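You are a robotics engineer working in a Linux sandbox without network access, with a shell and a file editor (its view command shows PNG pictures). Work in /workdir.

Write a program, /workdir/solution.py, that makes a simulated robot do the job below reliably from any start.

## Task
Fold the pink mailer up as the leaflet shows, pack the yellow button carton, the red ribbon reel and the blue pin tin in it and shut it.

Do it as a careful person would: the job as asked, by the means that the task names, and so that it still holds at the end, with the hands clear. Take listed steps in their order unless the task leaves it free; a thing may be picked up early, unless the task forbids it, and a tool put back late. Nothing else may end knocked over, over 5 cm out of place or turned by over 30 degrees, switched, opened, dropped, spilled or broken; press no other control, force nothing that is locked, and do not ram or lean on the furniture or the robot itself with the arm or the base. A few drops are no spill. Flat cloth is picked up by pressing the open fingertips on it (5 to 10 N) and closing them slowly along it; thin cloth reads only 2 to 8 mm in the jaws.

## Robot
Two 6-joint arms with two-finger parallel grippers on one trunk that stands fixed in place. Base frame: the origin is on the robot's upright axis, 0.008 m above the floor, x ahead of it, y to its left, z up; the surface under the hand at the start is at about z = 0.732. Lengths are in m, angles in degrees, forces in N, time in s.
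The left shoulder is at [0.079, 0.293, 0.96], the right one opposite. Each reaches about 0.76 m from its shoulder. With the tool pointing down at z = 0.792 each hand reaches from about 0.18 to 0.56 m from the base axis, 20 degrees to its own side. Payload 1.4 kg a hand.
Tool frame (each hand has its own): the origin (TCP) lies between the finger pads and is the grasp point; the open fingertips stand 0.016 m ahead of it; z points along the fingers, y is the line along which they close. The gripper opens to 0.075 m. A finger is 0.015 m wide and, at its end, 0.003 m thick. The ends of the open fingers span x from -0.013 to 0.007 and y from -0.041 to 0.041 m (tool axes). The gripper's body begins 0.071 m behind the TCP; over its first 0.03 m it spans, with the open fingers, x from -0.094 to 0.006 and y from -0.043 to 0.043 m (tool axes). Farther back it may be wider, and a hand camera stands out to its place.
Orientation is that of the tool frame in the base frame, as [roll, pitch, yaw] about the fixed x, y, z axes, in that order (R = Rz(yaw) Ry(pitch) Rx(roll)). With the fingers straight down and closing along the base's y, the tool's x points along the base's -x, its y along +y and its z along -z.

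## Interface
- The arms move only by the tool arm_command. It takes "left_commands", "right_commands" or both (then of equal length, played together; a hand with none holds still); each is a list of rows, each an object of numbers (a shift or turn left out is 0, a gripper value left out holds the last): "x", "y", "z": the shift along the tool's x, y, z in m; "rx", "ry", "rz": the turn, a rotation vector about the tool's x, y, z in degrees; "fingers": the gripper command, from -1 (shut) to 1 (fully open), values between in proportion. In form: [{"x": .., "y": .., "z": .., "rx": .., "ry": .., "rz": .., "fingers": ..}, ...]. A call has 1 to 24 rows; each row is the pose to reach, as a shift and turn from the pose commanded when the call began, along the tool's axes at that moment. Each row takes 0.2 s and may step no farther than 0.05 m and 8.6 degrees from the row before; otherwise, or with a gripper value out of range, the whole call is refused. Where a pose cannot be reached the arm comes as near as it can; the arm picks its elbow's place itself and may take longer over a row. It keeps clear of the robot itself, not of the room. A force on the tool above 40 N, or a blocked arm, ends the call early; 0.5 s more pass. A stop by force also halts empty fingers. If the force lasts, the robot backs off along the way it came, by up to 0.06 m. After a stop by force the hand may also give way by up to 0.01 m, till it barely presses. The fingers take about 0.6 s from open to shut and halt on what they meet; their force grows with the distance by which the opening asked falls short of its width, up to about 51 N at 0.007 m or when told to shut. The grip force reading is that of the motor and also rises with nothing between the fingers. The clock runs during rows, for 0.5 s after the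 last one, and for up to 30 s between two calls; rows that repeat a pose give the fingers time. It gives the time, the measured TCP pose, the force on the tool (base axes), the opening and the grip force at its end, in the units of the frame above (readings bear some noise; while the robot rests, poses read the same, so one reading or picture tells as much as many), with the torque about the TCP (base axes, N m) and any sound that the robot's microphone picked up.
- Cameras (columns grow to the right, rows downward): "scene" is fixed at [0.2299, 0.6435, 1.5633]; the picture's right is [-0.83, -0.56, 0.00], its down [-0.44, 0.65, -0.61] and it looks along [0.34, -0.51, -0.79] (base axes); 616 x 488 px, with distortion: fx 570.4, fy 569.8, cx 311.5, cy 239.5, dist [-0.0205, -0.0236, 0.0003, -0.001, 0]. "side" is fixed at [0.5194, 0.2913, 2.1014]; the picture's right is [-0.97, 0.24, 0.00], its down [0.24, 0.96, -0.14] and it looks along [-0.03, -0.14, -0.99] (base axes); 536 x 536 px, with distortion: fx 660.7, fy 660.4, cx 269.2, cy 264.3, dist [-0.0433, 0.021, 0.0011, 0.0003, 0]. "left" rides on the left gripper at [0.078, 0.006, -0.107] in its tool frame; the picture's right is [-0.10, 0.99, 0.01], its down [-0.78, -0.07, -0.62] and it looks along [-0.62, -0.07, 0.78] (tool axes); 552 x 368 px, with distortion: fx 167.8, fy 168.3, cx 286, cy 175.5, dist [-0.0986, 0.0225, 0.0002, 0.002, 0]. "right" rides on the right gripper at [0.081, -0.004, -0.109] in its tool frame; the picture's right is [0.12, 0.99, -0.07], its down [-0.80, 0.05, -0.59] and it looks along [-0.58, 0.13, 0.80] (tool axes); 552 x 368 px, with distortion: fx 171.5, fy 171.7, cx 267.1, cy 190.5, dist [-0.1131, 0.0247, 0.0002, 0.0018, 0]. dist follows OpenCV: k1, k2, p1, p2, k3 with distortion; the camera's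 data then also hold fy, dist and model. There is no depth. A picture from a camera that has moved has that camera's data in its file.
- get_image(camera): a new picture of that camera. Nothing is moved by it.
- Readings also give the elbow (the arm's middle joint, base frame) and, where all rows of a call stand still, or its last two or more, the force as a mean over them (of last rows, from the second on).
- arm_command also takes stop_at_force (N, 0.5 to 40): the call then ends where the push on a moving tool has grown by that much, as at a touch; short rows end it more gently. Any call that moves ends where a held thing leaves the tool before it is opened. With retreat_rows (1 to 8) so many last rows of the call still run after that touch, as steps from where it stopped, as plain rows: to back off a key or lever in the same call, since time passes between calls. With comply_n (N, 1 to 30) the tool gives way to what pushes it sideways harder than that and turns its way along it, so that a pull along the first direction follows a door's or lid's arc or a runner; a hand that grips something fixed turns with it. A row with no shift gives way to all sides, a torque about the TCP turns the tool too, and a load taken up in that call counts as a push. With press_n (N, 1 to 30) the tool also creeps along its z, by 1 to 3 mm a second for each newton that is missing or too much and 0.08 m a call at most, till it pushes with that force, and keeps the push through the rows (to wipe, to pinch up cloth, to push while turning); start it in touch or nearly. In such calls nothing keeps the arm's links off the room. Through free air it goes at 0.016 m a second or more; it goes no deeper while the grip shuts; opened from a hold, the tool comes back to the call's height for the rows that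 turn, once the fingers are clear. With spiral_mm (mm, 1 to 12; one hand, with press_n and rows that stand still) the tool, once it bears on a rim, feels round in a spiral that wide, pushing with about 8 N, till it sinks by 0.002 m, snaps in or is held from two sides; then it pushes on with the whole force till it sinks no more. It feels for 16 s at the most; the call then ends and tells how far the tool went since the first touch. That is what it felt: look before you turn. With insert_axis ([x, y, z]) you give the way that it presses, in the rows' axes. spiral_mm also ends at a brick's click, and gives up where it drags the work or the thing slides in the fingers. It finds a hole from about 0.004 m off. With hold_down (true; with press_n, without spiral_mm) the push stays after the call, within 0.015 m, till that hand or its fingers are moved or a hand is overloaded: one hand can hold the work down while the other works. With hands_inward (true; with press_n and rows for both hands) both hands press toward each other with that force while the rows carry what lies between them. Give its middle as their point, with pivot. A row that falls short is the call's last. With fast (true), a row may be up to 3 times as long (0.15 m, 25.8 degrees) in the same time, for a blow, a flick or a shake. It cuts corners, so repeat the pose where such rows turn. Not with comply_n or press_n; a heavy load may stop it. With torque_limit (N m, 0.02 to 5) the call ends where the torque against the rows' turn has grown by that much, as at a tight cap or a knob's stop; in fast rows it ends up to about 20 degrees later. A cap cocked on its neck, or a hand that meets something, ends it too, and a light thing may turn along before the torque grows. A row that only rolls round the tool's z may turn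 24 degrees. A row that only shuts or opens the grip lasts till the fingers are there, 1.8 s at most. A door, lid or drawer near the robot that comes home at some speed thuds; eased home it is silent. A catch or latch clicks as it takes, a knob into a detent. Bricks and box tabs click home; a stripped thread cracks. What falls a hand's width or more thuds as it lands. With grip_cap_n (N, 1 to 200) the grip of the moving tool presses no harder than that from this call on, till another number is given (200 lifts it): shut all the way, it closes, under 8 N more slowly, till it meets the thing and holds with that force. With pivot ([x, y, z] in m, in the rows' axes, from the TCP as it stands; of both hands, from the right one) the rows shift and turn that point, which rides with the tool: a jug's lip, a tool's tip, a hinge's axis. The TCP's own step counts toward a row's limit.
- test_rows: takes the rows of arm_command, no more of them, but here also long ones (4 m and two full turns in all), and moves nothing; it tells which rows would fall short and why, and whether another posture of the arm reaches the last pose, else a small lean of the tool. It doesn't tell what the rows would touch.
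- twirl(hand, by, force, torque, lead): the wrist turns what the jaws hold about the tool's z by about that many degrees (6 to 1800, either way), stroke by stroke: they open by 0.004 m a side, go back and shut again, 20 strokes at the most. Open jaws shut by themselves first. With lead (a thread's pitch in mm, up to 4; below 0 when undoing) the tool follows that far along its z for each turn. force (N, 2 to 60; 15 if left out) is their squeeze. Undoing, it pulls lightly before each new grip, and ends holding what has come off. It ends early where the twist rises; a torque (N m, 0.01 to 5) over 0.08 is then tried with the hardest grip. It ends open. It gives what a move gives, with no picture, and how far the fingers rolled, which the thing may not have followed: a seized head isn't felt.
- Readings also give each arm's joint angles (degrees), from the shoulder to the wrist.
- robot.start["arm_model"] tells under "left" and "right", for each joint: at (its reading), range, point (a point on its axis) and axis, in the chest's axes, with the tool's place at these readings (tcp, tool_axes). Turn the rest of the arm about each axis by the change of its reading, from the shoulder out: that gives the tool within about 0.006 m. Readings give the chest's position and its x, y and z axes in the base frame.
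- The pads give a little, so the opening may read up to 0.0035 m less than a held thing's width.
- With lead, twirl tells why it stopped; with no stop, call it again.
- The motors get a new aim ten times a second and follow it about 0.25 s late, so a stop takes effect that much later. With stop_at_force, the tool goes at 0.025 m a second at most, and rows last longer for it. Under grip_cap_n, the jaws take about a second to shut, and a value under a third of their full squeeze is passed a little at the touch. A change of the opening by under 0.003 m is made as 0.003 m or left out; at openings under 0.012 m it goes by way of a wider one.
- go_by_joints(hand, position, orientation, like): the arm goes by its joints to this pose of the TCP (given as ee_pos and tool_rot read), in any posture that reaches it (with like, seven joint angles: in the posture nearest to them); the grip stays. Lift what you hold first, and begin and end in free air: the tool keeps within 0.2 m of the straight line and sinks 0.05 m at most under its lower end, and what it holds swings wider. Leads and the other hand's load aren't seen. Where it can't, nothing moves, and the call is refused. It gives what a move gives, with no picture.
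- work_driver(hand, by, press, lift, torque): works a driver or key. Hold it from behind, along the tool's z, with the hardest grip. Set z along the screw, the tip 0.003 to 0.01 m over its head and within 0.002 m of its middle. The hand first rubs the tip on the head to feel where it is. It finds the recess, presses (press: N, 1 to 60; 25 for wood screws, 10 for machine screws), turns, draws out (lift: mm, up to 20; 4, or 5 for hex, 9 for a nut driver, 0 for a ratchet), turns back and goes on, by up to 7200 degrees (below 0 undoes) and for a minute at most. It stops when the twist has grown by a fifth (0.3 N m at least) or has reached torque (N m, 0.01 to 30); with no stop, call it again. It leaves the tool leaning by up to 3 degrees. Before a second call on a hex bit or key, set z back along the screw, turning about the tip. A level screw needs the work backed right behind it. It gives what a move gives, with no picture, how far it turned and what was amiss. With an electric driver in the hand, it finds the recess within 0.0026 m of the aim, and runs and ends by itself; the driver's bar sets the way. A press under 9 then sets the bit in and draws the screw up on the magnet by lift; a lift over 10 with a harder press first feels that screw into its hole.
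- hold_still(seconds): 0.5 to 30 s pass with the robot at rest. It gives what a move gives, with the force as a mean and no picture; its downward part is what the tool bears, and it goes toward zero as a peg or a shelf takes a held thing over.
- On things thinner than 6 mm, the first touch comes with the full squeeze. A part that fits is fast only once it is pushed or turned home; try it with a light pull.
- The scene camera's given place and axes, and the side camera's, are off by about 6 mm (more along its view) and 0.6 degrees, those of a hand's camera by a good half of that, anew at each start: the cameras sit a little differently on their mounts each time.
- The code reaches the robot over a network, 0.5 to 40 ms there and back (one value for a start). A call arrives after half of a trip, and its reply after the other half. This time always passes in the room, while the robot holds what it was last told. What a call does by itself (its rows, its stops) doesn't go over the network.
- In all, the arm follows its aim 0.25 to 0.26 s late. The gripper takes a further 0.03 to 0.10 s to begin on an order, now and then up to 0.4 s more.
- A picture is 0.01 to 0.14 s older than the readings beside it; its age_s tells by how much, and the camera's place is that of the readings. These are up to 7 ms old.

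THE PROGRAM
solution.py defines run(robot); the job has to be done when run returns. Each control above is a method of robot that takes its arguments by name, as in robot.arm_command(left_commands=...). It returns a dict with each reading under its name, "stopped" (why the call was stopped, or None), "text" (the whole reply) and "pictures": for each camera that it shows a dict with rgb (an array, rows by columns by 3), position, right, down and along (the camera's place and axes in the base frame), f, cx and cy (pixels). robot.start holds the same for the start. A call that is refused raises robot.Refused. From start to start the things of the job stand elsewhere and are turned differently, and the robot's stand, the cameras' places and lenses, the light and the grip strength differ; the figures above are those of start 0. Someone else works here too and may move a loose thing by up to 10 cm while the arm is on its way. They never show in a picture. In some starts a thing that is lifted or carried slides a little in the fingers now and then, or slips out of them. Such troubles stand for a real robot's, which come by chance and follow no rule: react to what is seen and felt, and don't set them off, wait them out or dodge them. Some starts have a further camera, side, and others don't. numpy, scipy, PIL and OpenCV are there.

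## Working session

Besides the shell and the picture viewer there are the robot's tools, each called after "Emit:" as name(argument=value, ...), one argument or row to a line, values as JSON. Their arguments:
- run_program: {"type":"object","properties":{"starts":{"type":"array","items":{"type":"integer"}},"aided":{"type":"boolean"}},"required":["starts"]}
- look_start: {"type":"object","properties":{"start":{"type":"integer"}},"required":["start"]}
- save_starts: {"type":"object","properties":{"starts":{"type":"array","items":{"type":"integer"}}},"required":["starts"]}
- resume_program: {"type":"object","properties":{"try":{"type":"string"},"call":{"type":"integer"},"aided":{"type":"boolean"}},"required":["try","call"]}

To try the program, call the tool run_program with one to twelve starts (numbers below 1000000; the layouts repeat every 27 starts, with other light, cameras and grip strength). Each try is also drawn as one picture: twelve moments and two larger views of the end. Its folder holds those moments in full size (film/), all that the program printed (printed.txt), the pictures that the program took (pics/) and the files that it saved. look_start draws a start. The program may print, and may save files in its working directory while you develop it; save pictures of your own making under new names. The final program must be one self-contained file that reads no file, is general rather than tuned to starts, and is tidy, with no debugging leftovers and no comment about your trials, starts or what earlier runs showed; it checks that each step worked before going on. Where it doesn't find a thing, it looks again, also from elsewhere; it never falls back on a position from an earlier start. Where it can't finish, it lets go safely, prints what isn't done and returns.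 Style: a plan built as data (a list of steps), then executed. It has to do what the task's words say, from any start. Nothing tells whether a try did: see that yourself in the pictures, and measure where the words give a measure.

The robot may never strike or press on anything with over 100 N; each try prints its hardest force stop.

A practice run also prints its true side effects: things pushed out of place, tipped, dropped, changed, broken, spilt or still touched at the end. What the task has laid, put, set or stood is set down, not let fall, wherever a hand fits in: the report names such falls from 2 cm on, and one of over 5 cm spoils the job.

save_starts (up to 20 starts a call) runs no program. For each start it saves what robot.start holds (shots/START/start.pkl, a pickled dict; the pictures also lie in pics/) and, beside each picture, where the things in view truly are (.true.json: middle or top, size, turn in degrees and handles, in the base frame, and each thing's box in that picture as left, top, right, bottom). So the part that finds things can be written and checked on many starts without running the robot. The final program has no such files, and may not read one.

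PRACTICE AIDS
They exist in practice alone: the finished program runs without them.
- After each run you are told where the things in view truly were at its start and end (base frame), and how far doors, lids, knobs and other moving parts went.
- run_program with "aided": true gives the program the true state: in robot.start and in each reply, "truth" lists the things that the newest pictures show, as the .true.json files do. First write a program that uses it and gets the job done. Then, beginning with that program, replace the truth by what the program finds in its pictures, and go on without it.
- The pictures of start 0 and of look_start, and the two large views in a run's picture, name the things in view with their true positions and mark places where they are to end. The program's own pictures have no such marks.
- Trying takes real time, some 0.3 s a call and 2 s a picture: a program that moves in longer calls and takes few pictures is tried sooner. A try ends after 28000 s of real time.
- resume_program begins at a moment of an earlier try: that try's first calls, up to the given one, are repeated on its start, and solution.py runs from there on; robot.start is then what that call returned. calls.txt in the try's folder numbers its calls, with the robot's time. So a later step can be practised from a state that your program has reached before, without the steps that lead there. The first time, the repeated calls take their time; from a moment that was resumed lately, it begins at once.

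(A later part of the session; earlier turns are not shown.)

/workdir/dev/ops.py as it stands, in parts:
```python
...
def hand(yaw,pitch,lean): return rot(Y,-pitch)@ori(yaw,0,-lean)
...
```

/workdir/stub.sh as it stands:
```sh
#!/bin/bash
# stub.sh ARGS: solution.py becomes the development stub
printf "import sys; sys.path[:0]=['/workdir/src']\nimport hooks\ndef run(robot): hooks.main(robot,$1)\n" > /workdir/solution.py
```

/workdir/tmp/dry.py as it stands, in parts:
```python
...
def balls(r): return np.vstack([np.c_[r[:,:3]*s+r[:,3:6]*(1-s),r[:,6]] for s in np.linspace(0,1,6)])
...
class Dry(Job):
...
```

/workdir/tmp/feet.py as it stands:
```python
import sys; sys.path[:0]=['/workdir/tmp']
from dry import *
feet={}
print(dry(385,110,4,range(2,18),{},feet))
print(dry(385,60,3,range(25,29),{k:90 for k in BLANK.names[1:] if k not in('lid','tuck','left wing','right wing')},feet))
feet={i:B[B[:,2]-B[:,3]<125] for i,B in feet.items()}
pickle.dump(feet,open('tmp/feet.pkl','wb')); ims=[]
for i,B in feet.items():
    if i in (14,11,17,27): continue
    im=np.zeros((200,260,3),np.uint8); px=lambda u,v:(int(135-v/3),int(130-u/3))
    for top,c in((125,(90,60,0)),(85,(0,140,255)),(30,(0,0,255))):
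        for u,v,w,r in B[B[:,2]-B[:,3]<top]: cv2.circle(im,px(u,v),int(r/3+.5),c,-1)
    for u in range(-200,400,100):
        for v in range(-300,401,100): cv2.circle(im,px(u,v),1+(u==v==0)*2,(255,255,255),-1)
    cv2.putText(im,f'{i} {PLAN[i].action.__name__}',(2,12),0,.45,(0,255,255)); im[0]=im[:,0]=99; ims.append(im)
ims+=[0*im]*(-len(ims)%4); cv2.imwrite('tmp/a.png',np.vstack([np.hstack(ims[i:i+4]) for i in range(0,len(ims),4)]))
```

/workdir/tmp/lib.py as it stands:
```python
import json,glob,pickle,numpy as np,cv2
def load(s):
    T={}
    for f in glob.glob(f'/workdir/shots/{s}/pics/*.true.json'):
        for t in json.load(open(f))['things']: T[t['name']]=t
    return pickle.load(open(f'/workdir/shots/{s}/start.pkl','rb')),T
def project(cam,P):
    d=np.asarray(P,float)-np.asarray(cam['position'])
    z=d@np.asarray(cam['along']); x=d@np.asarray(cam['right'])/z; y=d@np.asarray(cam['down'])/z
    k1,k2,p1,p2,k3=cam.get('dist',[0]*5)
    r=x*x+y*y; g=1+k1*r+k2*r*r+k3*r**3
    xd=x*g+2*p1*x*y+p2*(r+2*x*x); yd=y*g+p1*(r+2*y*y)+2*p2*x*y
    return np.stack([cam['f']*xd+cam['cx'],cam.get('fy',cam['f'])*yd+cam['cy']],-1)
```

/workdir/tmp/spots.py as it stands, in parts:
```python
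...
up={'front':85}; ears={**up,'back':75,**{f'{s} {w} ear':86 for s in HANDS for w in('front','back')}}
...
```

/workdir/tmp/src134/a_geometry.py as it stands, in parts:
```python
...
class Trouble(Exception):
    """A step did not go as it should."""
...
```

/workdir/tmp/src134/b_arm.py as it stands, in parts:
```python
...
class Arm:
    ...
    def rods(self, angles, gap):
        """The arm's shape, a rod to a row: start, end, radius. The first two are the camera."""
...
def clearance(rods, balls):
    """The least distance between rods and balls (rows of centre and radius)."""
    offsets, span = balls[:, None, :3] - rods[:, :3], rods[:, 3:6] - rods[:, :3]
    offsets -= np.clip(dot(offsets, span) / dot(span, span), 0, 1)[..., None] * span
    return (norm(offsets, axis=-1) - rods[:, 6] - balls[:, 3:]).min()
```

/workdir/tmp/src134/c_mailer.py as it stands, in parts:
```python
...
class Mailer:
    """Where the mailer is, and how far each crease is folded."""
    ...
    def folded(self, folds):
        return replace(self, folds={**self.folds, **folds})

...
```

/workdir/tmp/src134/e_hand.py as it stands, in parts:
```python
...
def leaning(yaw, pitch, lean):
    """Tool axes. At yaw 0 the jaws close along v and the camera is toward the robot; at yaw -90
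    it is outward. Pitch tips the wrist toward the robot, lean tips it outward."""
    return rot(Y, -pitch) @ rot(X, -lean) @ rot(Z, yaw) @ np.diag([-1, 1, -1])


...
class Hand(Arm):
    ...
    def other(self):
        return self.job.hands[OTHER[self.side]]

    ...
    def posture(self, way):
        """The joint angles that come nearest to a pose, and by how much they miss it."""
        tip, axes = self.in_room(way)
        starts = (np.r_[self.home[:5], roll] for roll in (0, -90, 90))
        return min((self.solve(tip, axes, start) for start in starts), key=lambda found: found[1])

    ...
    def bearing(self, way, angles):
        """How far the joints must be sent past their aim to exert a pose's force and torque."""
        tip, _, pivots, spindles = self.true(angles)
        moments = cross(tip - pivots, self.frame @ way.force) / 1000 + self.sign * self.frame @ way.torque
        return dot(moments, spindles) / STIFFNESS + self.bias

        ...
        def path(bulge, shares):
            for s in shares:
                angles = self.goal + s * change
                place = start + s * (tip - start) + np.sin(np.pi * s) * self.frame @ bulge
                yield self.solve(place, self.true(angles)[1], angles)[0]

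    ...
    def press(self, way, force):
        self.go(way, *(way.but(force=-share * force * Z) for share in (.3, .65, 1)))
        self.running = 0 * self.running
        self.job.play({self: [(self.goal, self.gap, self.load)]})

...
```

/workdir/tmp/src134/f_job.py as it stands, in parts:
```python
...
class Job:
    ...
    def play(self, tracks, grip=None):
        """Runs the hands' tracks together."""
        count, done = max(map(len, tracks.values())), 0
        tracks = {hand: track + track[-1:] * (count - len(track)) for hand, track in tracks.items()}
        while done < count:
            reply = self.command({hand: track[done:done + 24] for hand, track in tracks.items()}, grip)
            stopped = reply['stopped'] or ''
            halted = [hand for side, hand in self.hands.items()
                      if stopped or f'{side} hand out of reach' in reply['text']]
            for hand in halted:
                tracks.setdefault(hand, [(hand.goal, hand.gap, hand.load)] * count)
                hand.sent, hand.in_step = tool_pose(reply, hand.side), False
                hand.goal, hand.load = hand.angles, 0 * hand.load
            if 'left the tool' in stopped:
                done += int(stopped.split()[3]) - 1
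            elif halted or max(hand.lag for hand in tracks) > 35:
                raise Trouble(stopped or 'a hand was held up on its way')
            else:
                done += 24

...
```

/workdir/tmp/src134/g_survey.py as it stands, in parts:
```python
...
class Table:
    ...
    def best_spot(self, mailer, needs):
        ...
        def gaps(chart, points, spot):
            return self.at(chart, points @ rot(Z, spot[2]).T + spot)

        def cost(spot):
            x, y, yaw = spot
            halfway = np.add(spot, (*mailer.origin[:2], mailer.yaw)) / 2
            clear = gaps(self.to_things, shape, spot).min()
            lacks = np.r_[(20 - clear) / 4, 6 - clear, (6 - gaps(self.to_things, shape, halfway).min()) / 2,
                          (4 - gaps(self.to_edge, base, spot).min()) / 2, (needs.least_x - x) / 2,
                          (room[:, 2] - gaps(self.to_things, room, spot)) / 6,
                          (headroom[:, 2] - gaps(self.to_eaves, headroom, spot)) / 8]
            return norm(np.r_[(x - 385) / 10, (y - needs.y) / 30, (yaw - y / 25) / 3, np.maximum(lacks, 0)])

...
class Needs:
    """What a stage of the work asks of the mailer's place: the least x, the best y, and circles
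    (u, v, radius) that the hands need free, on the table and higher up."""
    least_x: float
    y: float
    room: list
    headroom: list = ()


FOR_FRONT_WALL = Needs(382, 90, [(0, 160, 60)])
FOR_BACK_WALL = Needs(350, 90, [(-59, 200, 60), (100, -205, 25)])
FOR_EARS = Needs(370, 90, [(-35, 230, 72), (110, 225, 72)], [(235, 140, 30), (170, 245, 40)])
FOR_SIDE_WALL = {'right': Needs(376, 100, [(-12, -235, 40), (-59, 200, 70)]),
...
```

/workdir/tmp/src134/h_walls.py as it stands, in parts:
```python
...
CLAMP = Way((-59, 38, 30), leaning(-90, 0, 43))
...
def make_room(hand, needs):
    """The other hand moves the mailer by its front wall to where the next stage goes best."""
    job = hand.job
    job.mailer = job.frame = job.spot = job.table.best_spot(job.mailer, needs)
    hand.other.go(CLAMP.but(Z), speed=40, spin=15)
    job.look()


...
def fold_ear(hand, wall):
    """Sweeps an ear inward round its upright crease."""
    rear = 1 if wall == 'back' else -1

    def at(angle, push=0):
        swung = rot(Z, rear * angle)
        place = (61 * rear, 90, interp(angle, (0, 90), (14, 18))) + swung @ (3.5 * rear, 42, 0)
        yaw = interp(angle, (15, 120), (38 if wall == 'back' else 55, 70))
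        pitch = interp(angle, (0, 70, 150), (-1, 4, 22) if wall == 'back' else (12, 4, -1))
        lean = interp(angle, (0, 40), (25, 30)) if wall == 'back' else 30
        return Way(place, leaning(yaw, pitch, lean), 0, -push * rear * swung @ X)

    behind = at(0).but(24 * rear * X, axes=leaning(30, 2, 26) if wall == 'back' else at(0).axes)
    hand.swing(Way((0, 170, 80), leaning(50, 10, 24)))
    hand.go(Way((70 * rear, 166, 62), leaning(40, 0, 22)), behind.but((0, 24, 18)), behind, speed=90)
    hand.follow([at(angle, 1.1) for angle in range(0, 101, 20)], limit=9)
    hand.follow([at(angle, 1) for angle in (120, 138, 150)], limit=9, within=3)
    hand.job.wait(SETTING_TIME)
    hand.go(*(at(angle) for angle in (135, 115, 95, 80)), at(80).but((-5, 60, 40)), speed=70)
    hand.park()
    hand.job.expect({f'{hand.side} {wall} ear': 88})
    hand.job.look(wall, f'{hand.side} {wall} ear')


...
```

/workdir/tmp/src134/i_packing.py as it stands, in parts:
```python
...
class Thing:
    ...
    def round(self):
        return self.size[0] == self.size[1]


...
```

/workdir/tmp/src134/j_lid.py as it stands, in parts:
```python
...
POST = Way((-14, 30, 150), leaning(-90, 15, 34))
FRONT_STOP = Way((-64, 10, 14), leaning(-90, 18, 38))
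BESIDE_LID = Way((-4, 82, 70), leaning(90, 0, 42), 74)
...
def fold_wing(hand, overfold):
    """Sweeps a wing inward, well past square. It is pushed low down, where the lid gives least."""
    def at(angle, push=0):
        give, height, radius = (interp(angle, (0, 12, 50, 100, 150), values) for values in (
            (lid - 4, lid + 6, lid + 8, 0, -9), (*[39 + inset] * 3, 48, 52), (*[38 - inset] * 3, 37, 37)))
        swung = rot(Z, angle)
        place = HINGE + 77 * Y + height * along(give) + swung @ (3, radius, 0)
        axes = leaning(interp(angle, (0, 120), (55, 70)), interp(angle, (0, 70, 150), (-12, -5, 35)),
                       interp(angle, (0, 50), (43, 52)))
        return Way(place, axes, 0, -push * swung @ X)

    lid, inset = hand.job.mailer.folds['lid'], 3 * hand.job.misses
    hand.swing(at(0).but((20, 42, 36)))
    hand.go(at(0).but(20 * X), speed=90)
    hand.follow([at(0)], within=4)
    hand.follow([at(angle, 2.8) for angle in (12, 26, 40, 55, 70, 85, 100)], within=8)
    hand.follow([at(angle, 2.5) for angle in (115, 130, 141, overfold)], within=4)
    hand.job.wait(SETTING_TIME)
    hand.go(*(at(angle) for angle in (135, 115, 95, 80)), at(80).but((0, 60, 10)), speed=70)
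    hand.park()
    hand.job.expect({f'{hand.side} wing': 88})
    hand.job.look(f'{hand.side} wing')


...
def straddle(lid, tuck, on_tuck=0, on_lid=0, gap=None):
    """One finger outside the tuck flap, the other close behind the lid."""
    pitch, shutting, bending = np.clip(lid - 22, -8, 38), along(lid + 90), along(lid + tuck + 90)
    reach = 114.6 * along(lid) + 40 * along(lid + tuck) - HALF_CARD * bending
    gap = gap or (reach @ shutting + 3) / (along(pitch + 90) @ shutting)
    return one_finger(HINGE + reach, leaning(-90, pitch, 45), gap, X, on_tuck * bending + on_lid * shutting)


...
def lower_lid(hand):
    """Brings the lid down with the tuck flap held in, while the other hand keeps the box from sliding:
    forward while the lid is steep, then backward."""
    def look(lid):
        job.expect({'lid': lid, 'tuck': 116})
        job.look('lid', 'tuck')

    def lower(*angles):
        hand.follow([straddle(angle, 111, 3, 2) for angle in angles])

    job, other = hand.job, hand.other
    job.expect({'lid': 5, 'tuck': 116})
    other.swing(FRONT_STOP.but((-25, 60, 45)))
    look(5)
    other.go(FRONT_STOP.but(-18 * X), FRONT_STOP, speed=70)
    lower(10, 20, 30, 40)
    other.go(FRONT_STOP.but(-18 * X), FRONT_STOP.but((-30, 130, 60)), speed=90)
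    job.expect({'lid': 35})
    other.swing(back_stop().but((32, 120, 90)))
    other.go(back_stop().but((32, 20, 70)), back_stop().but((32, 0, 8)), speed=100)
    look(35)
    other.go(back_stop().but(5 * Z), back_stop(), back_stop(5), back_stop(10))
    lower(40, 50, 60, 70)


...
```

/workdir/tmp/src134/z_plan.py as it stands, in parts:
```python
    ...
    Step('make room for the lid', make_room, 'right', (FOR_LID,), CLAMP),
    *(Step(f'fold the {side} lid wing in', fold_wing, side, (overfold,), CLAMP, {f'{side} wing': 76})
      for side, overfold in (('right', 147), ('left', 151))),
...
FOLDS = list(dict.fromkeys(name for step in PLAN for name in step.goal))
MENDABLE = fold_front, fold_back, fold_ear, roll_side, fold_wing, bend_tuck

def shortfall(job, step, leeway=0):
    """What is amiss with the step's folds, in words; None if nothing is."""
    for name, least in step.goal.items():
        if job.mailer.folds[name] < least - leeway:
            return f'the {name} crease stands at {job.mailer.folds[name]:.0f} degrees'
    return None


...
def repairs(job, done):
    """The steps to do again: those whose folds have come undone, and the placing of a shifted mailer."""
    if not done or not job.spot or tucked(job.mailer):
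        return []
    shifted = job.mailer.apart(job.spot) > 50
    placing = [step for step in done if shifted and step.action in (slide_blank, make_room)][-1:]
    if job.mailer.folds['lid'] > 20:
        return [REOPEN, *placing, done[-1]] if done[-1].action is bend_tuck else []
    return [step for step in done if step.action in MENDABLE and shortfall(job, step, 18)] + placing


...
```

```bash
cd /workdir && cat tmp/dry.py; grep SHORT runs/134_start7[45]/log.txt | cut -c1-190
```

```text
import sys,time,pickle,traceback; sys.path[:0]=['/workdir/src','/workdir/tmp']
from lib import load
from z_plan import *
st,T=load(7)
W={}; FOOT=[]
def note(k,v,lim):
    if v<lim:
        fr=[f for f in traceback.extract_stack() if '/src/' in f.filename and f.filename.split('/')[-1][0] in 'ghij']; k+=f'@{fr[-1].lineno}' if fr else ''
        W[k]=min(W.get(k,999),round(v))
def balls(r): return np.vstack([np.c_[r[:,:3]*s+r[:,3:6]*(1-s),r[:,6]] for s in np.linspace(0,1,6)])
def reach(s,tip,axes,q):
    q,m=s.solve(tip,axes,q); p,R,_,_=s.true(q); lim=''.join(str(j+1) for j in range(6) if abs(q[j]-s.limits[:,j]).min()<6.1)
    note(f'{s.side[0]}J{lim}',-norm(turn(R@axes.T)),-8); note('MISS',-m,-7); return q
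Hand.reach=reach
import j_lid; j_lid.gape=lambda *a:0
class Dry(Job):
    def play(s,tracks,grip=None):
        for h,tr in tracks.items():
            B=balls(h.other.rods(h.other.goal,h.other.gap)); L=s.mailer.balls(); L=L[L[:,2]>815]
            for k,(q,g,l) in list(enumerate(tr))[::-2]:
                r=h.rods(q,g); rc=h.rods(q+l,g); note(h.side[0]+'T',clearance(rc,TRUNK),15); note('arms',clearance(r,B),8); note('armsC',clearance(rc,B),8); len(L) and [note(h.side[0]+'Lid'+n,clearance(x,L),10) for n,x in (('Cam',r[:2]),('Body',r[2:7]),('Arm',r[-4:]))]; note(h.side[0]+'Z',(np.minimum(r[:6,2],r[:6,5])-r[:6,6]).min()-740,5)
                b=balls(r); b[:,:3]=(b[:,:3]-s.frame.origin)@rot(Z,s.frame.yaw); FOOT.append(b)
            h.rows(tr); h.readings=h.goal; h.width=max(h.gap,2.4)
    def look(s,*a,**k): s.frame=s.mailer; return [0]*4
    def wait(s,t): pass
class R: start=st
def dry(x,y,yaw,steps,folds={},feet=None):
    j=Dry(R); j.mailer=j.frame=Mailer(np.array([x,y,740.]),yaw).folded(folds); out=[]
    for h in j.hands.values(): h.errors['tilt']*=0; h.park()
    for i in steps:
        W.clear(); FOOT.clear(); s=PLAN[i]
        if s.action in (make_room,pack): continue
        try: attempt(j,s)
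        except Trouble as e: W[str(e)]=0
        if s.action is lift_front: j.expect({'front':17})
        if s.action is fold_ear: j.expect({s.details[0]:71})
        if W: out.append(f'{i}:'+','.join(f'{k}{v:+}' for k,v in W.items()))
        if feet is not None: feet[i]=np.vstack(FOOT)
    return ' '.join(out)
if __name__=='__main__':
    from multiprocessing import Pool
    a,b=map(int,sys.argv[1:3]); P=list(eval(sys.argv[3])); F={} if a<12 else {k:90 for k in BLANK.names[1:] if k not in(('lid','tuck','left wing','right wing') if a<27 else ('lid','tuck'))}
    print({i:PLAN[i].action.__name__ for i in range(a,b)})
    def f(p): return dry(*p,range(a,b),F)
    if len(sys.argv)>4:
        feet={}; dry(*P[0],range(a,b),F,feet); ims=[]
        for i,B in feet.items():
            im=np.zeros((220,260,3),np.uint8); px=lambda u,v:(int(130-v/3),int(125-u/3))
            for top,c in((130,(90,60,0)),(82,(0,140,255)),(30,(0,0,255))):
                for u,v,w,r in B[B[:,2]-B[:,3]<top]: cv2.circle(im,px(u,v),int(r/3+.5),c,-1)
            for p in BLANK.point[BLANK.cut]: cv2.circle(im,px(*p[:2]),0,(255,255,255))
            lo=B[B[:,2]-B[:,3]<82]; k=(lo[:,1]+lo[:,3]).argmax(); l2=B[B[:,2]-B[:,3]<30]
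            cv2.putText(im,f'{i} {PLAN[i].action.__name__} v{lo[k,1]+lo[k,3]:.0f}@{lo[k,0]:.0f} {(l2[:,1]-l2[:,3]).min() if len(l2) else 0:.0f}',(2,12),0,.42,(0,255,255)); ims.append(im)
        ims+=[0*im]*(-len(ims)%5); cv2.imwrite('tmp/a.png',np.vstack([np.hstack(ims[i:i+5]) for i in range(0,len(ims),5)]))
    else:
        for p,r in zip(P,Pool(2).map(f,P)): print(p,r)
runs/134_start74/log.txt:#1447 1079s SHORT right hand would fall short: row 1 (row 1: the arm would meet the other arm; short by 0.012 m and 5.0 degrees; another posture of 
runs/134_start74/log.txt:#1524 1128s SHORT right hand would fall short: row 1 (row 1: the arm would meet the other arm; short by 0.009 m and 4.0 degrees; another posture of 
runs/134_start74/log.txt:#1753 1275s SHORT right hand would fall short: row 1 (row 1: the arm would meet the other arm; short by 0.009 m and 3.0 degrees; another posture of 
runs/134_start74/log.txt:#1830 1324s SHORT right hand would fall short: row 1 (row 1: the arm would meet the other arm; short by 0.019 m and 9.0 degrees; another posture of 
runs/134_start75/log.txt:#1255 912s SHORT right hand would fall short: row 1 (row 1: the arm would meet the other arm; short by 0.014 m and 3.0 degrees; no clear posture re
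runs/134_start75/log.txt:#1332 959s SHORT right hand would fall short: row 1 (row 1: the arm would meet the other arm; short by 0.018 m and 5.0 degrees; another posture of 
runs/134_start75/log.txt:#1626 1141s SHORT right hand would fall short: row 1 (row 1: the arm would meet the other arm; short by 0.011 m and 2.0 degrees; no clear posture re
runs/134_start75/log.txt:#1701 1191s SHORT right hand would fall short: row 1 (row 1: the arm would meet the other arm; short by 0.008 m and 2.0 degrees; no clear posture re
```

```bash
cd /workdir && cat > tmp/fs.py <<'E'
import sys; sys.path[:0]=['/workdir/src','/workdir/tmp']
from dry import *
F={k:90 for k in BLANK.names[1:] if k not in('lid','tuck')}
for spot in (385,20,0),(385,130,5),(440,10,-5):
  j=Dry(R); j.mailer=j.frame=Mailer(np.array([*spot[:2],740.]),spot[2]).folded(F); L,Rr=j.hands['left'],j.hands['right']
  print(spot)
  for pl,ax in [((-64,10,14),(-90,18,38)),((-64,30,14),(-90,18,38)),((-64,45,14),(-90,18,38)),((-64,30,24),(-90,18,46)),((-64,30,14),(-90,28,38)),((-64,20,20),(0,10,55)),((-64,20,20),(45,15,55)),((-64,20,20),(80,20,55)),((-64,20,20),(70,25,60))]:
    w=Way(pl,leaning(*ax)); q,m=L.posture(w); r=L.rods(q,0); B=balls(r); out=[]
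    for ang,k in (20,1),(40,1),(30,2.5),(40,2):
        s=straddle(ang,111,3*k,2*k); qq,_=Rr.posture(s); out.append(clearance(Rr.rods(qq+Rr.bearing(s,qq),s.gap),B))
    M=j.mailer.folded({'lid':42,'tuck':111}).balls()
    q2,_=L.posture(w.but((-25,60,45)))
    print(pl,ax,f'miss{m:.0f} arms',np.round(out),f'trunk{min(clearance(r,TRUNK),clearance(L.rods(q2,0),TRUNK)):.0f} lid{clearance(r,M[M[:,2]>815]):.0f} body-box{clearance(r[:7],M):.0f} fing-box{clearance(r[7:17],M[M[:,2]>790]):.0f} z{(np.minimum(r[:7,2],r[:7,5])-r[:7,6]).min()-740:.0f}')
E
OMP_NUM_THREADS=1 python3 tmp/fs.py
```

```text
(385, 20, 0)
(-64, 10, 14) (-90, 18, 38) miss0 arms [45. 16. 28. 21.] trunk62 lid3 body-box3 fing-box4 z40
(-64, 30, 14) (-90, 18, 38) miss0 arms [53. 33. 48. 40.] trunk62 lid8 body-box8 fing-box5 z40
(-64, 45, 14) (-90, 18, 38) miss0 arms [62. 48. 62. 55.] trunk62 lid14 body-box14 fing-box3 z40
(-64, 30, 24) (-90, 18, 46) miss0 arms [65. 51. 64. 58.] trunk64 lid11 body-box11 fing-box3 z30
(-64, 30, 14) (-90, 28, 38) miss0 arms [73. 46. 62. 50.] trunk46 lid23 body-box23 fing-box10 z37
(-64, 20, 20) (0, 10, 55) miss0 arms [84. 82. 90. 81.] trunk15 lid-12 body-box-12 fing-box-5 z38
(-64, 20, 20) (45, 15, 55) miss0 arms [103.  86.  94.  84.] trunk44 lid3 body-box3 fing-box-2 z5
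(-64, 20, 20) (80, 20, 55) miss0 arms [116.  88.  95.  85.] trunk63 lid14 body-box4 fing-box-1 z-15
(-64, 20, 20) (70, 25, 60) miss0 arms [119.  89.  95.  85.] trunk53 lid17 body-box3 fing-box-3 z-21
(385, 130, 5)
(-64, 10, 14) (-90, 18, 38) miss0 arms [45. 17. 34. 24.] trunk53 lid3 body-box3 fing-box4 z40
(-64, 30, 14) (-90, 18, 38) miss0 arms [53. 35. 51. 43.] trunk51 lid8 body-box8 fing-box5 z40
(-64, 45, 14) (-90, 18, 38) miss0 arms [63. 49. 64. 58.] trunk50 lid14 body-box14 fing-box3 z40
(-64, 30, 24) (-90, 18, 46) miss0 arms [66. 52. 67. 61.] trunk53 lid11 body-box11 fing-box3 z30
(-64, 30, 14) (-90, 28, 38) miss0 arms [73. 47. 65. 52.] trunk41 lid23 body-box23 fing-box10 z37
(-64, 20, 20) (0, 10, 55) miss0 arms [84. 81. 87. 79.] trunk3 lid-12 body-box-12 fing-box-5 z38
(-64, 20, 20) (45, 15, 55) miss0 arms [103.  85.  90.  81.] trunk37 lid3 body-box3 fing-box-2 z5
(-64, 20, 20) (80, 20, 55) miss0 arms [114.  87.  90.  82.] trunk52 lid14 body-box4 fing-box-1 z-15
(-64, 20, 20) (70, 25, 60) miss0 arms [116.  88.  90.  82.] trunk46 lid17 body-box3 fing-box-3 z-21
(440, 10, -5)
(-64, 10, 14) (-90, 18, 38) miss0 arms [45. 16. 33. 22.] trunk64 lid3 body-box3 fing-box4 z40
(-64, 30, 14) (-90, 18, 38) miss0 arms [53. 34. 49. 41.] trunk64 lid8 body-box8 fing-box5 z40
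(-64, 45, 14) (-90, 18, 38) miss0 arms [62. 48. 62. 56.] trunk64 lid14 body-box14 fing-box3 z40
(-64, 30, 24) (-90, 18, 46) miss0 arms [65. 51. 65. 59.] trunk64 lid11 body-box11 fing-box3 z30
(-64, 30, 14) (-90, 28, 38) miss0 arms [73. 46. 63. 50.] trunk64 lid23 body-box23 fing-box10 z37
(-64, 20, 20) (0, 10, 55) miss0 arms [83. 81. 89. 80.] trunk63 lid-12 body-box-12 fing-box-5 z38
(-64, 20, 20) (45, 15, 55) miss0 arms [103.  86.  92.  83.] trunk63 lid3 body-box3 fing-box-2 z5
(-64, 20, 20) (80, 20, 55) miss0 arms [115.  88.  93.  84.] trunk63 lid14 body-box4 fing-box-1 z-15
(-64, 20, 20) (70, 25, 60) miss0 arms [118.  89.  93.  84.] trunk63 lid17 body-box3 fing-box-3 z-21
```

```bash
cd /workdir && python3 - <<'E'
import sys; sys.path[:0]=['tmp']; from sub import *
sub('src/h_walls.py',("""    hand.other.go(CLAMP.but(Z), speed=40, spin=15)
    job.look()""","""    hand.other.go(CLAMP.but(Z), speed=40, spin=15)
    hand.other.press(CLAMP, 12)
    job.look()"""))
sub('src/j_lid.py',("FRONT_STOP = Way((-64, 10, 14), leaning(-90, 18, 38))","FRONT_STOP = Way((-64, 25, 18), leaning(-90, 24, 43))"),
("""    look(35)
""","""    look(35)
    if job.mailer.folds['lid'] < 26:
        raise Trouble('a wing has caught on the side wall')
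"""),
("""    lid, inset = hand.job.mailer.folds['lid'], 3 * hand.job.misses
""","""    lid, inset = hand.job.mailer.folds['lid'], 3 * hand.job.misses
    if hand.job.mailer.folds[f'{hand.side} wing'] > 60:
        overfold += 4
"""))
sub('src/z_plan.py',("{f'{side} wing': 76}","{f'{side} wing': 84}"),
("MENDABLE = fold_front, fold_back, fold_ear, roll_side, fold_wing, bend_tuck",
 "# By how much a fold may fall short of its goal later on before it is done again.\nLEEWAY = {fold_front: 18, fold_back: 18, fold_ear: 18, roll_side: 18, fold_wing: 1, bend_tuck: 18}"),
("if step.action in MENDABLE and shortfall(job, step, 18)]","if shortfall(job, step, LEEWAY.get(step.action, np.inf))]"))
E
grep -E '\[([1-9]|1[0-2])\]' runs/134_start62/log.txt | sed -E "s/OutOfReach.*\)\[/[/" | cut -c1-150; grep -E '\[([1-9]|1[0-9])\]' runs/133_start62/log.txt | cut -c1-60;  ./mv.sh 134_start62 460 486; ./mv.sh 134_start62 300 320
```

```text
#145 114s [1] slide_blank  FAIL the blank did not slide all the way 363,215,11
#171 126s [1] slide_blank  ok 366,212,22
#198 144s [2] lift_front left ok 365,212,22 front=19
#263 183s [3] fold_front right ok 367,212,23 front=81
#297 202s [4] make_room right ok 353,217,24 front=89
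#318 214s [5] lift_back right FAIL ['lift_back:112', 'go:137', 'play:47'] 357,217,24 front=79 back=12
#393 266s [5] lift_back right ok 320,232,24 front=91 back=26 lid=4
#399 271s [6] make_room right ok 368,220,10 front=77
#450 338s [7] fold_back left ok 369,228,8 front=74 back=82 Lbear=-11
#481 362s [8] fold_ear left back ok 369,228,8 back=72 Lbear=85
#484 366s [9] fold_ear left front FAIL OutOfReach("left hand would fall short: row 10 (row 10: the arm would meet the robot's body; short by 0.006 m a
#519 385s [9] fold_ear left front FAIL OutOfReach("left hand would fall short: row 10 (row 10: the arm would meet the robot's body; short by 0.006 m a
#554 405s [9] fold_ear left front FAIL OutOfReach("left hand would fall short: row 10 (row 10: the arm would meet the robot's body; short by 0.004 m a
#589 424s [9] fold_ear left front FAIL OutOfReach("left hand would fall short: row 10 (row 10: the arm would meet the robot's body; short by 0.004 m a
#145 111s [1] slide_blank  FAIL the blank did not slide all 
#171 124s [1] slide_blank  ok 368,213,20
#198 142s [2] lift_front left ok 367,213,20 front=19
#277 185s [3] fold_front right ok 368,213,20 front=81
#311 204s [4] make_room right ok 352,219,1 front=89
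#350 232s [5] lift_back right ok 360,219,0 back=31
#356 236s [6] make_room right ok 382,216,2
#407 302s [7] fold_back left ok 384,216,2 front=77 back=82 L
#444 329s [8] fold_ear left back ok 384,216,2 back=73 Lbear=
#477 355s [9] fold_ear left front ok 385,216,3 front=70 Lfea
#542 393s [10] fold_ear right back ok 385,216,2 Rbear=85 bac
#581 421s [11] fold_ear right front ok 385,217,2 Rfear=86
#615 441s [12] make_room right ok 387,251,8 front=89
#726 518s [13] roll_side right ok 393,258,9 Rfear=90 Router=
#746 532s [14] lock_side right ok 393,258,9 Rtop=92 Rinner=8
#780 552s [15] make_room left ok 386,184,7
#857 600s [16] roll_side left ok 389,182,6 Lfear=90 Louter=9
#877 614s [17] lock_side left ok 390,182,6 Ltop=92 Linner=87
#883 617s [18] make_room left ok 379,162,3
#947 679s [19] pack right ok 379,162,3
#460 fold_ear:164 l 39,126,15 e2,1,-1 f0,-1,0 g0 c0,0,0,-1 Lbear=36
#462 fold_ear:164 l 26,114,18 e0,0,1 f0,-1,0 g0 c0,0,0,-1 Lbear=58
#464 fold_ear:164 l 18,100,18 e-2,-1,0 f0,-1,0 g0 c0,0,0,-1 Lbear=81
#466 fold_ear:164 l 18,86,18 e-1,0,0 f1,-1,0 g0 c0,0,0,-1 Lbear=100
#468 fold_ear:165 l 23,72,19 e0,0,1 f1,-1,0 g0 c0,0,0,-1 back=78 Lbear=118
#470 fold_ear:165 l 32,61,18 e1,0,0 f1,-1,1 g0 c0,0,0,-1 back=75 Lbear=136
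#472 fold_ear:165 l 37,56,18 e0,0,0 f-1,-2,1 g0 c0,0,0,-1 Lbear=144
#475 fold_ear:167 l 13,163,56 e-2,3,-2 f1,-2,1 g0 c0,0,0,-1 back=72 Lbear=85
#477 fold_ear:168 l 2,191,130 e2,1,0 f0,0,0 g0 c0,0,0,-1 
#483 fold_ear:162 l 1,170,79 e1,0,-1 f0,1,1 g0 c0,1,0,-1 
#484 fold_ear:163 l 1,170,79 e1,0,-1 f0,1,1 g0 c0,1,0,-1 
#486 - l 1,170,78 e0,0,-1 f0,0,1 g0 c0,1,0,-1 
#301 hold:33 r 89,92,56 e-1,-1,0 f-1,1,0 g0 c5,-2,0,0 
#307 hold:35 r 98,55,18 e0,-4,5 f0,1,-1 g0 c0,0,0,0 
#309 hold:36 r 92,52,-8 e-7,2,-9 f-1,1,-19 g0 c0,0,0,0 
#311 hold:36 r 93,54,-8 e-7,4,-9 f-1,1,-19 g0 c0,0,0,0 
#318 lift_back:112 l 21,36,139 e0,0,0 f0,0,0 g0 c2,0,12,0 back=12 front=79
#320 - l 21,36,139 e0,0,0 f0,0,0 g0 c2,0,12,0 
```

```bash
cd /workdir && python3 - <<'E'
import sys; sys.path[:0]=['tmp']; from sub import *
sub('src/f_job.py',("""                done += int(stopped.split()[3]) - 1
""","""                done, count = done + int(stopped.split()[3]) - 1, count + 1
                for track in tracks.values():
                    angles, gap, load = track[done]
                    track.insert(done, (angles, gap, load / 2))
"""))
sub('src/g_survey.py',("""                          (4 - gaps(self.to_edge, base, spot).min()) / 2, (needs.least_x - x) / 2,
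""","""                          (4 - gaps(self.to_edge, base, spot).min()) / 2,
                          (needs.least_x + needs.span * abs(np.radians(yaw)) - x) / 2,
"""),
('''    """What a stage of the work asks of the mailer's place: the least x, the best y, and circles
    (u, v, radius) that the hands need free, on the table and higher up."""''',
'''    """What a stage of the work asks of the mailer's place: the least x (also span to either side),
    the best y, and circles (u, v, radius) that the hands need free, on the table and higher up."""'''),
("    headroom: list = ()\n","    headroom: list = ()\n    span: float = 0\n"),
("FOR_EARS = Needs(370, 90, [(-35, 230, 72), (110, 225, 72)], [(235, 140, 30), (170, 245, 40)])",
 "FOR_EARS = Needs(365, 90, [(-35, 230, 72), (110, 225, 72)], [(235, 140, 30), (170, 245, 40)], span=156)"))
sub('src/h_walls.py',("if wall == 'back' else (12, 4, -1))","if wall == 'back' else (12 - 3 * misses, 4, -1))"),
("    rear = 1 if wall == 'back' else -1\n","    rear, misses = 1 if wall == 'back' else -1, hand.job.misses\n"))
E
cat tmp/spots.py; time OMP_NUM_THREADS=1 python3 tmp/feet.py >/dev/null; time OMP_NUM_THREADS=1 python3 tmp/spots.py 3 6 8 21 20 22 2 19
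```

```text
import sys,pickle,glob,re; sys.path[:0]=['/workdir/src']
from z_plan import *
feet=pickle.load(open('tmp/feet.pkl','rb'))
up={'front':85}; ears={**up,'back':75,**{f'{s} {w} ear':86 for s in HANDS for w in('front','back')}}
r1={**ears,'back':88,**dict(zip(side_folds('right'),ROLLED))}; r2={**r1,**dict(zip(side_folds('left'),ROLLED))}
def one(f):
    blank,t=pickle.load(open(f,'rb')); m=blank; out=[]
    for name,folds,needs,steps in (('F',{},FOR_FRONT_WALL,(2,3)),('B',up,FOR_BACK_WALL,(5,)),('E',{**up,'back':30},FOR_EARS,(7,8,9,10)),('R',ears,FOR_SIDE_WALL['right'],(13,)),('L',r1,FOR_SIDE_WALL['left'],(16,)),('P',r2,FOR_PACKING,()),('D',r2,FOR_LID,(25,26,28))):
        m=t.best_spot(m.folded(folds),needs); o=[]
        B=m.balls(); c=t.at(t.to_things,B[B[:,2]<820]).min()
        if c<12: o.append(f'box{c:+.0f}')
        for i in steps:
            B=feet[i]; P=B[:,:3]@rot(Z,m.yaw).T+m.origin; low=B[:,2]-B[:,3]
            a=(t.at(t.to_things,P)-B[:,3])[(low<30)|(low<85)&(B[:,1]>0)].min(initial=99); b=(t.at(t.to_eaves,P)-B[:,3])[(B[:,1]>0)&(B[:,0]>100)].min(initial=99)
            if a<5: o.append(f'{i}g{a:+.0f}')
            if b<5: o.append(f'{i}e{b:+.0f}')
        if o or name in 'EPD': out.append(f'{name}({m.origin[0]:.0f},{m.origin[1]:.0f},{m.yaw:.0f})'+' '.join(o))
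    return ' '.join(out)
if __name__=='__main__':
    from multiprocessing import Pool
    F=sorted(glob.glob('tmp/tab/*.pkl'),key=lambda f:int(re.search(r'start(\d+)',f)[1])%27)
    if len(sys.argv)>1: F=[f for f in F if str(int(re.search(r'start(\d+)',f)[1])%27) in sys.argv[1:]]
    for f,r in zip(F,Pool(2).map(one,F)): print(int(re.search(r'start(\d+)',f)[1])%27,r)
2 B(380,203,9)5g+1 E(386,203,6)8e-6 P(380,168,9) D(386,84,3)
3 F(380,147,9)box+9 E(404,112,15)box+9 7e-5 8e-9 P(380,63,3) D(386,28,-3)28e-26
3 F(380,133,6)box+9 E(380,126,6)box+9 8e-15 P(380,70,3) D(386,28,-3)28e-26
6 F(470,91,0)box+3 B(434,98,-3)box+9 5g+5 E(428,42,-6) P(434,63,0) D(434,0,0)
8 F(362,210,27)box+3 B(350,217,21)box+9 E(380,217,6)box+9 7e-11 8g+2 8e-5 P(374,168,3) D(386,98,6)28e-32
19 E(386,203,6) P(386,147,12) D(386,84,3)
20 E(386,168,6) P(386,70,3) D(386,42,3)
21 E(416,77,-3) P(422,21,0) D(422,14,0)
22 E(386,77,3) P(380,21,-6) D(386,14,0)28e-1
real	0m4.506s
user	0m4.058s
sys	0m0.141s

real	1m9.697s
user	2m1.738s
sys	0m0.097s
```

```bash
cd /workdir && OMP_NUM_THREADS=1 python3 tmp/dry.py 25 29 "[(385,20,0),(434,0,0)]" && OMP_NUM_THREADS=1 python3 tmp/dry.py 2 12 "[(380,217,6),(385,90,3)]" && ./stub.sh "tries=4" && cat solution.py
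```

```text
{25: 'fold_wing', 26: 'fold_wing', 27: 'bend_tuck', 28: 'shut_lid'}
(385, 20, 0) 25:rLidBody@35+6 26:lLidBody@35+6 28:rLidArm@20+7,rLidBody@162+1,rLidBody@163-7,rLidBody@166+5,rLidBody@168+7
(434, 0, 0) 25:rLidBody@35+6 26:lLidBody@35+6 28:rLidArm@20+5,rJ4@82-13,rLidBody@162+1,rLidBody@163-7,rLidBody@166+5,rLidBody@168+7
{2: 'lift_front', 3: 'fold_front', 4: 'make_room', 5: 'lift_back', 6: 'make_room', 7: 'fold_back', 8: 'fold_ear', 9: 'fold_ear', 10: 'fold_ear', 11: 'fold_ear'}
(380, 217, 6) 8:lLidBody@166+2 10:rLidBody@164+9,rLidBody@165+9
(385, 90, 3) 8:lLidBody@166+2 10:rLidBody@164+8,rLidBody@165+9
import sys; sys.path[:0]=['/workdir/src']
import hooks
def run(robot): hooks.main(robot,tries=4)
```

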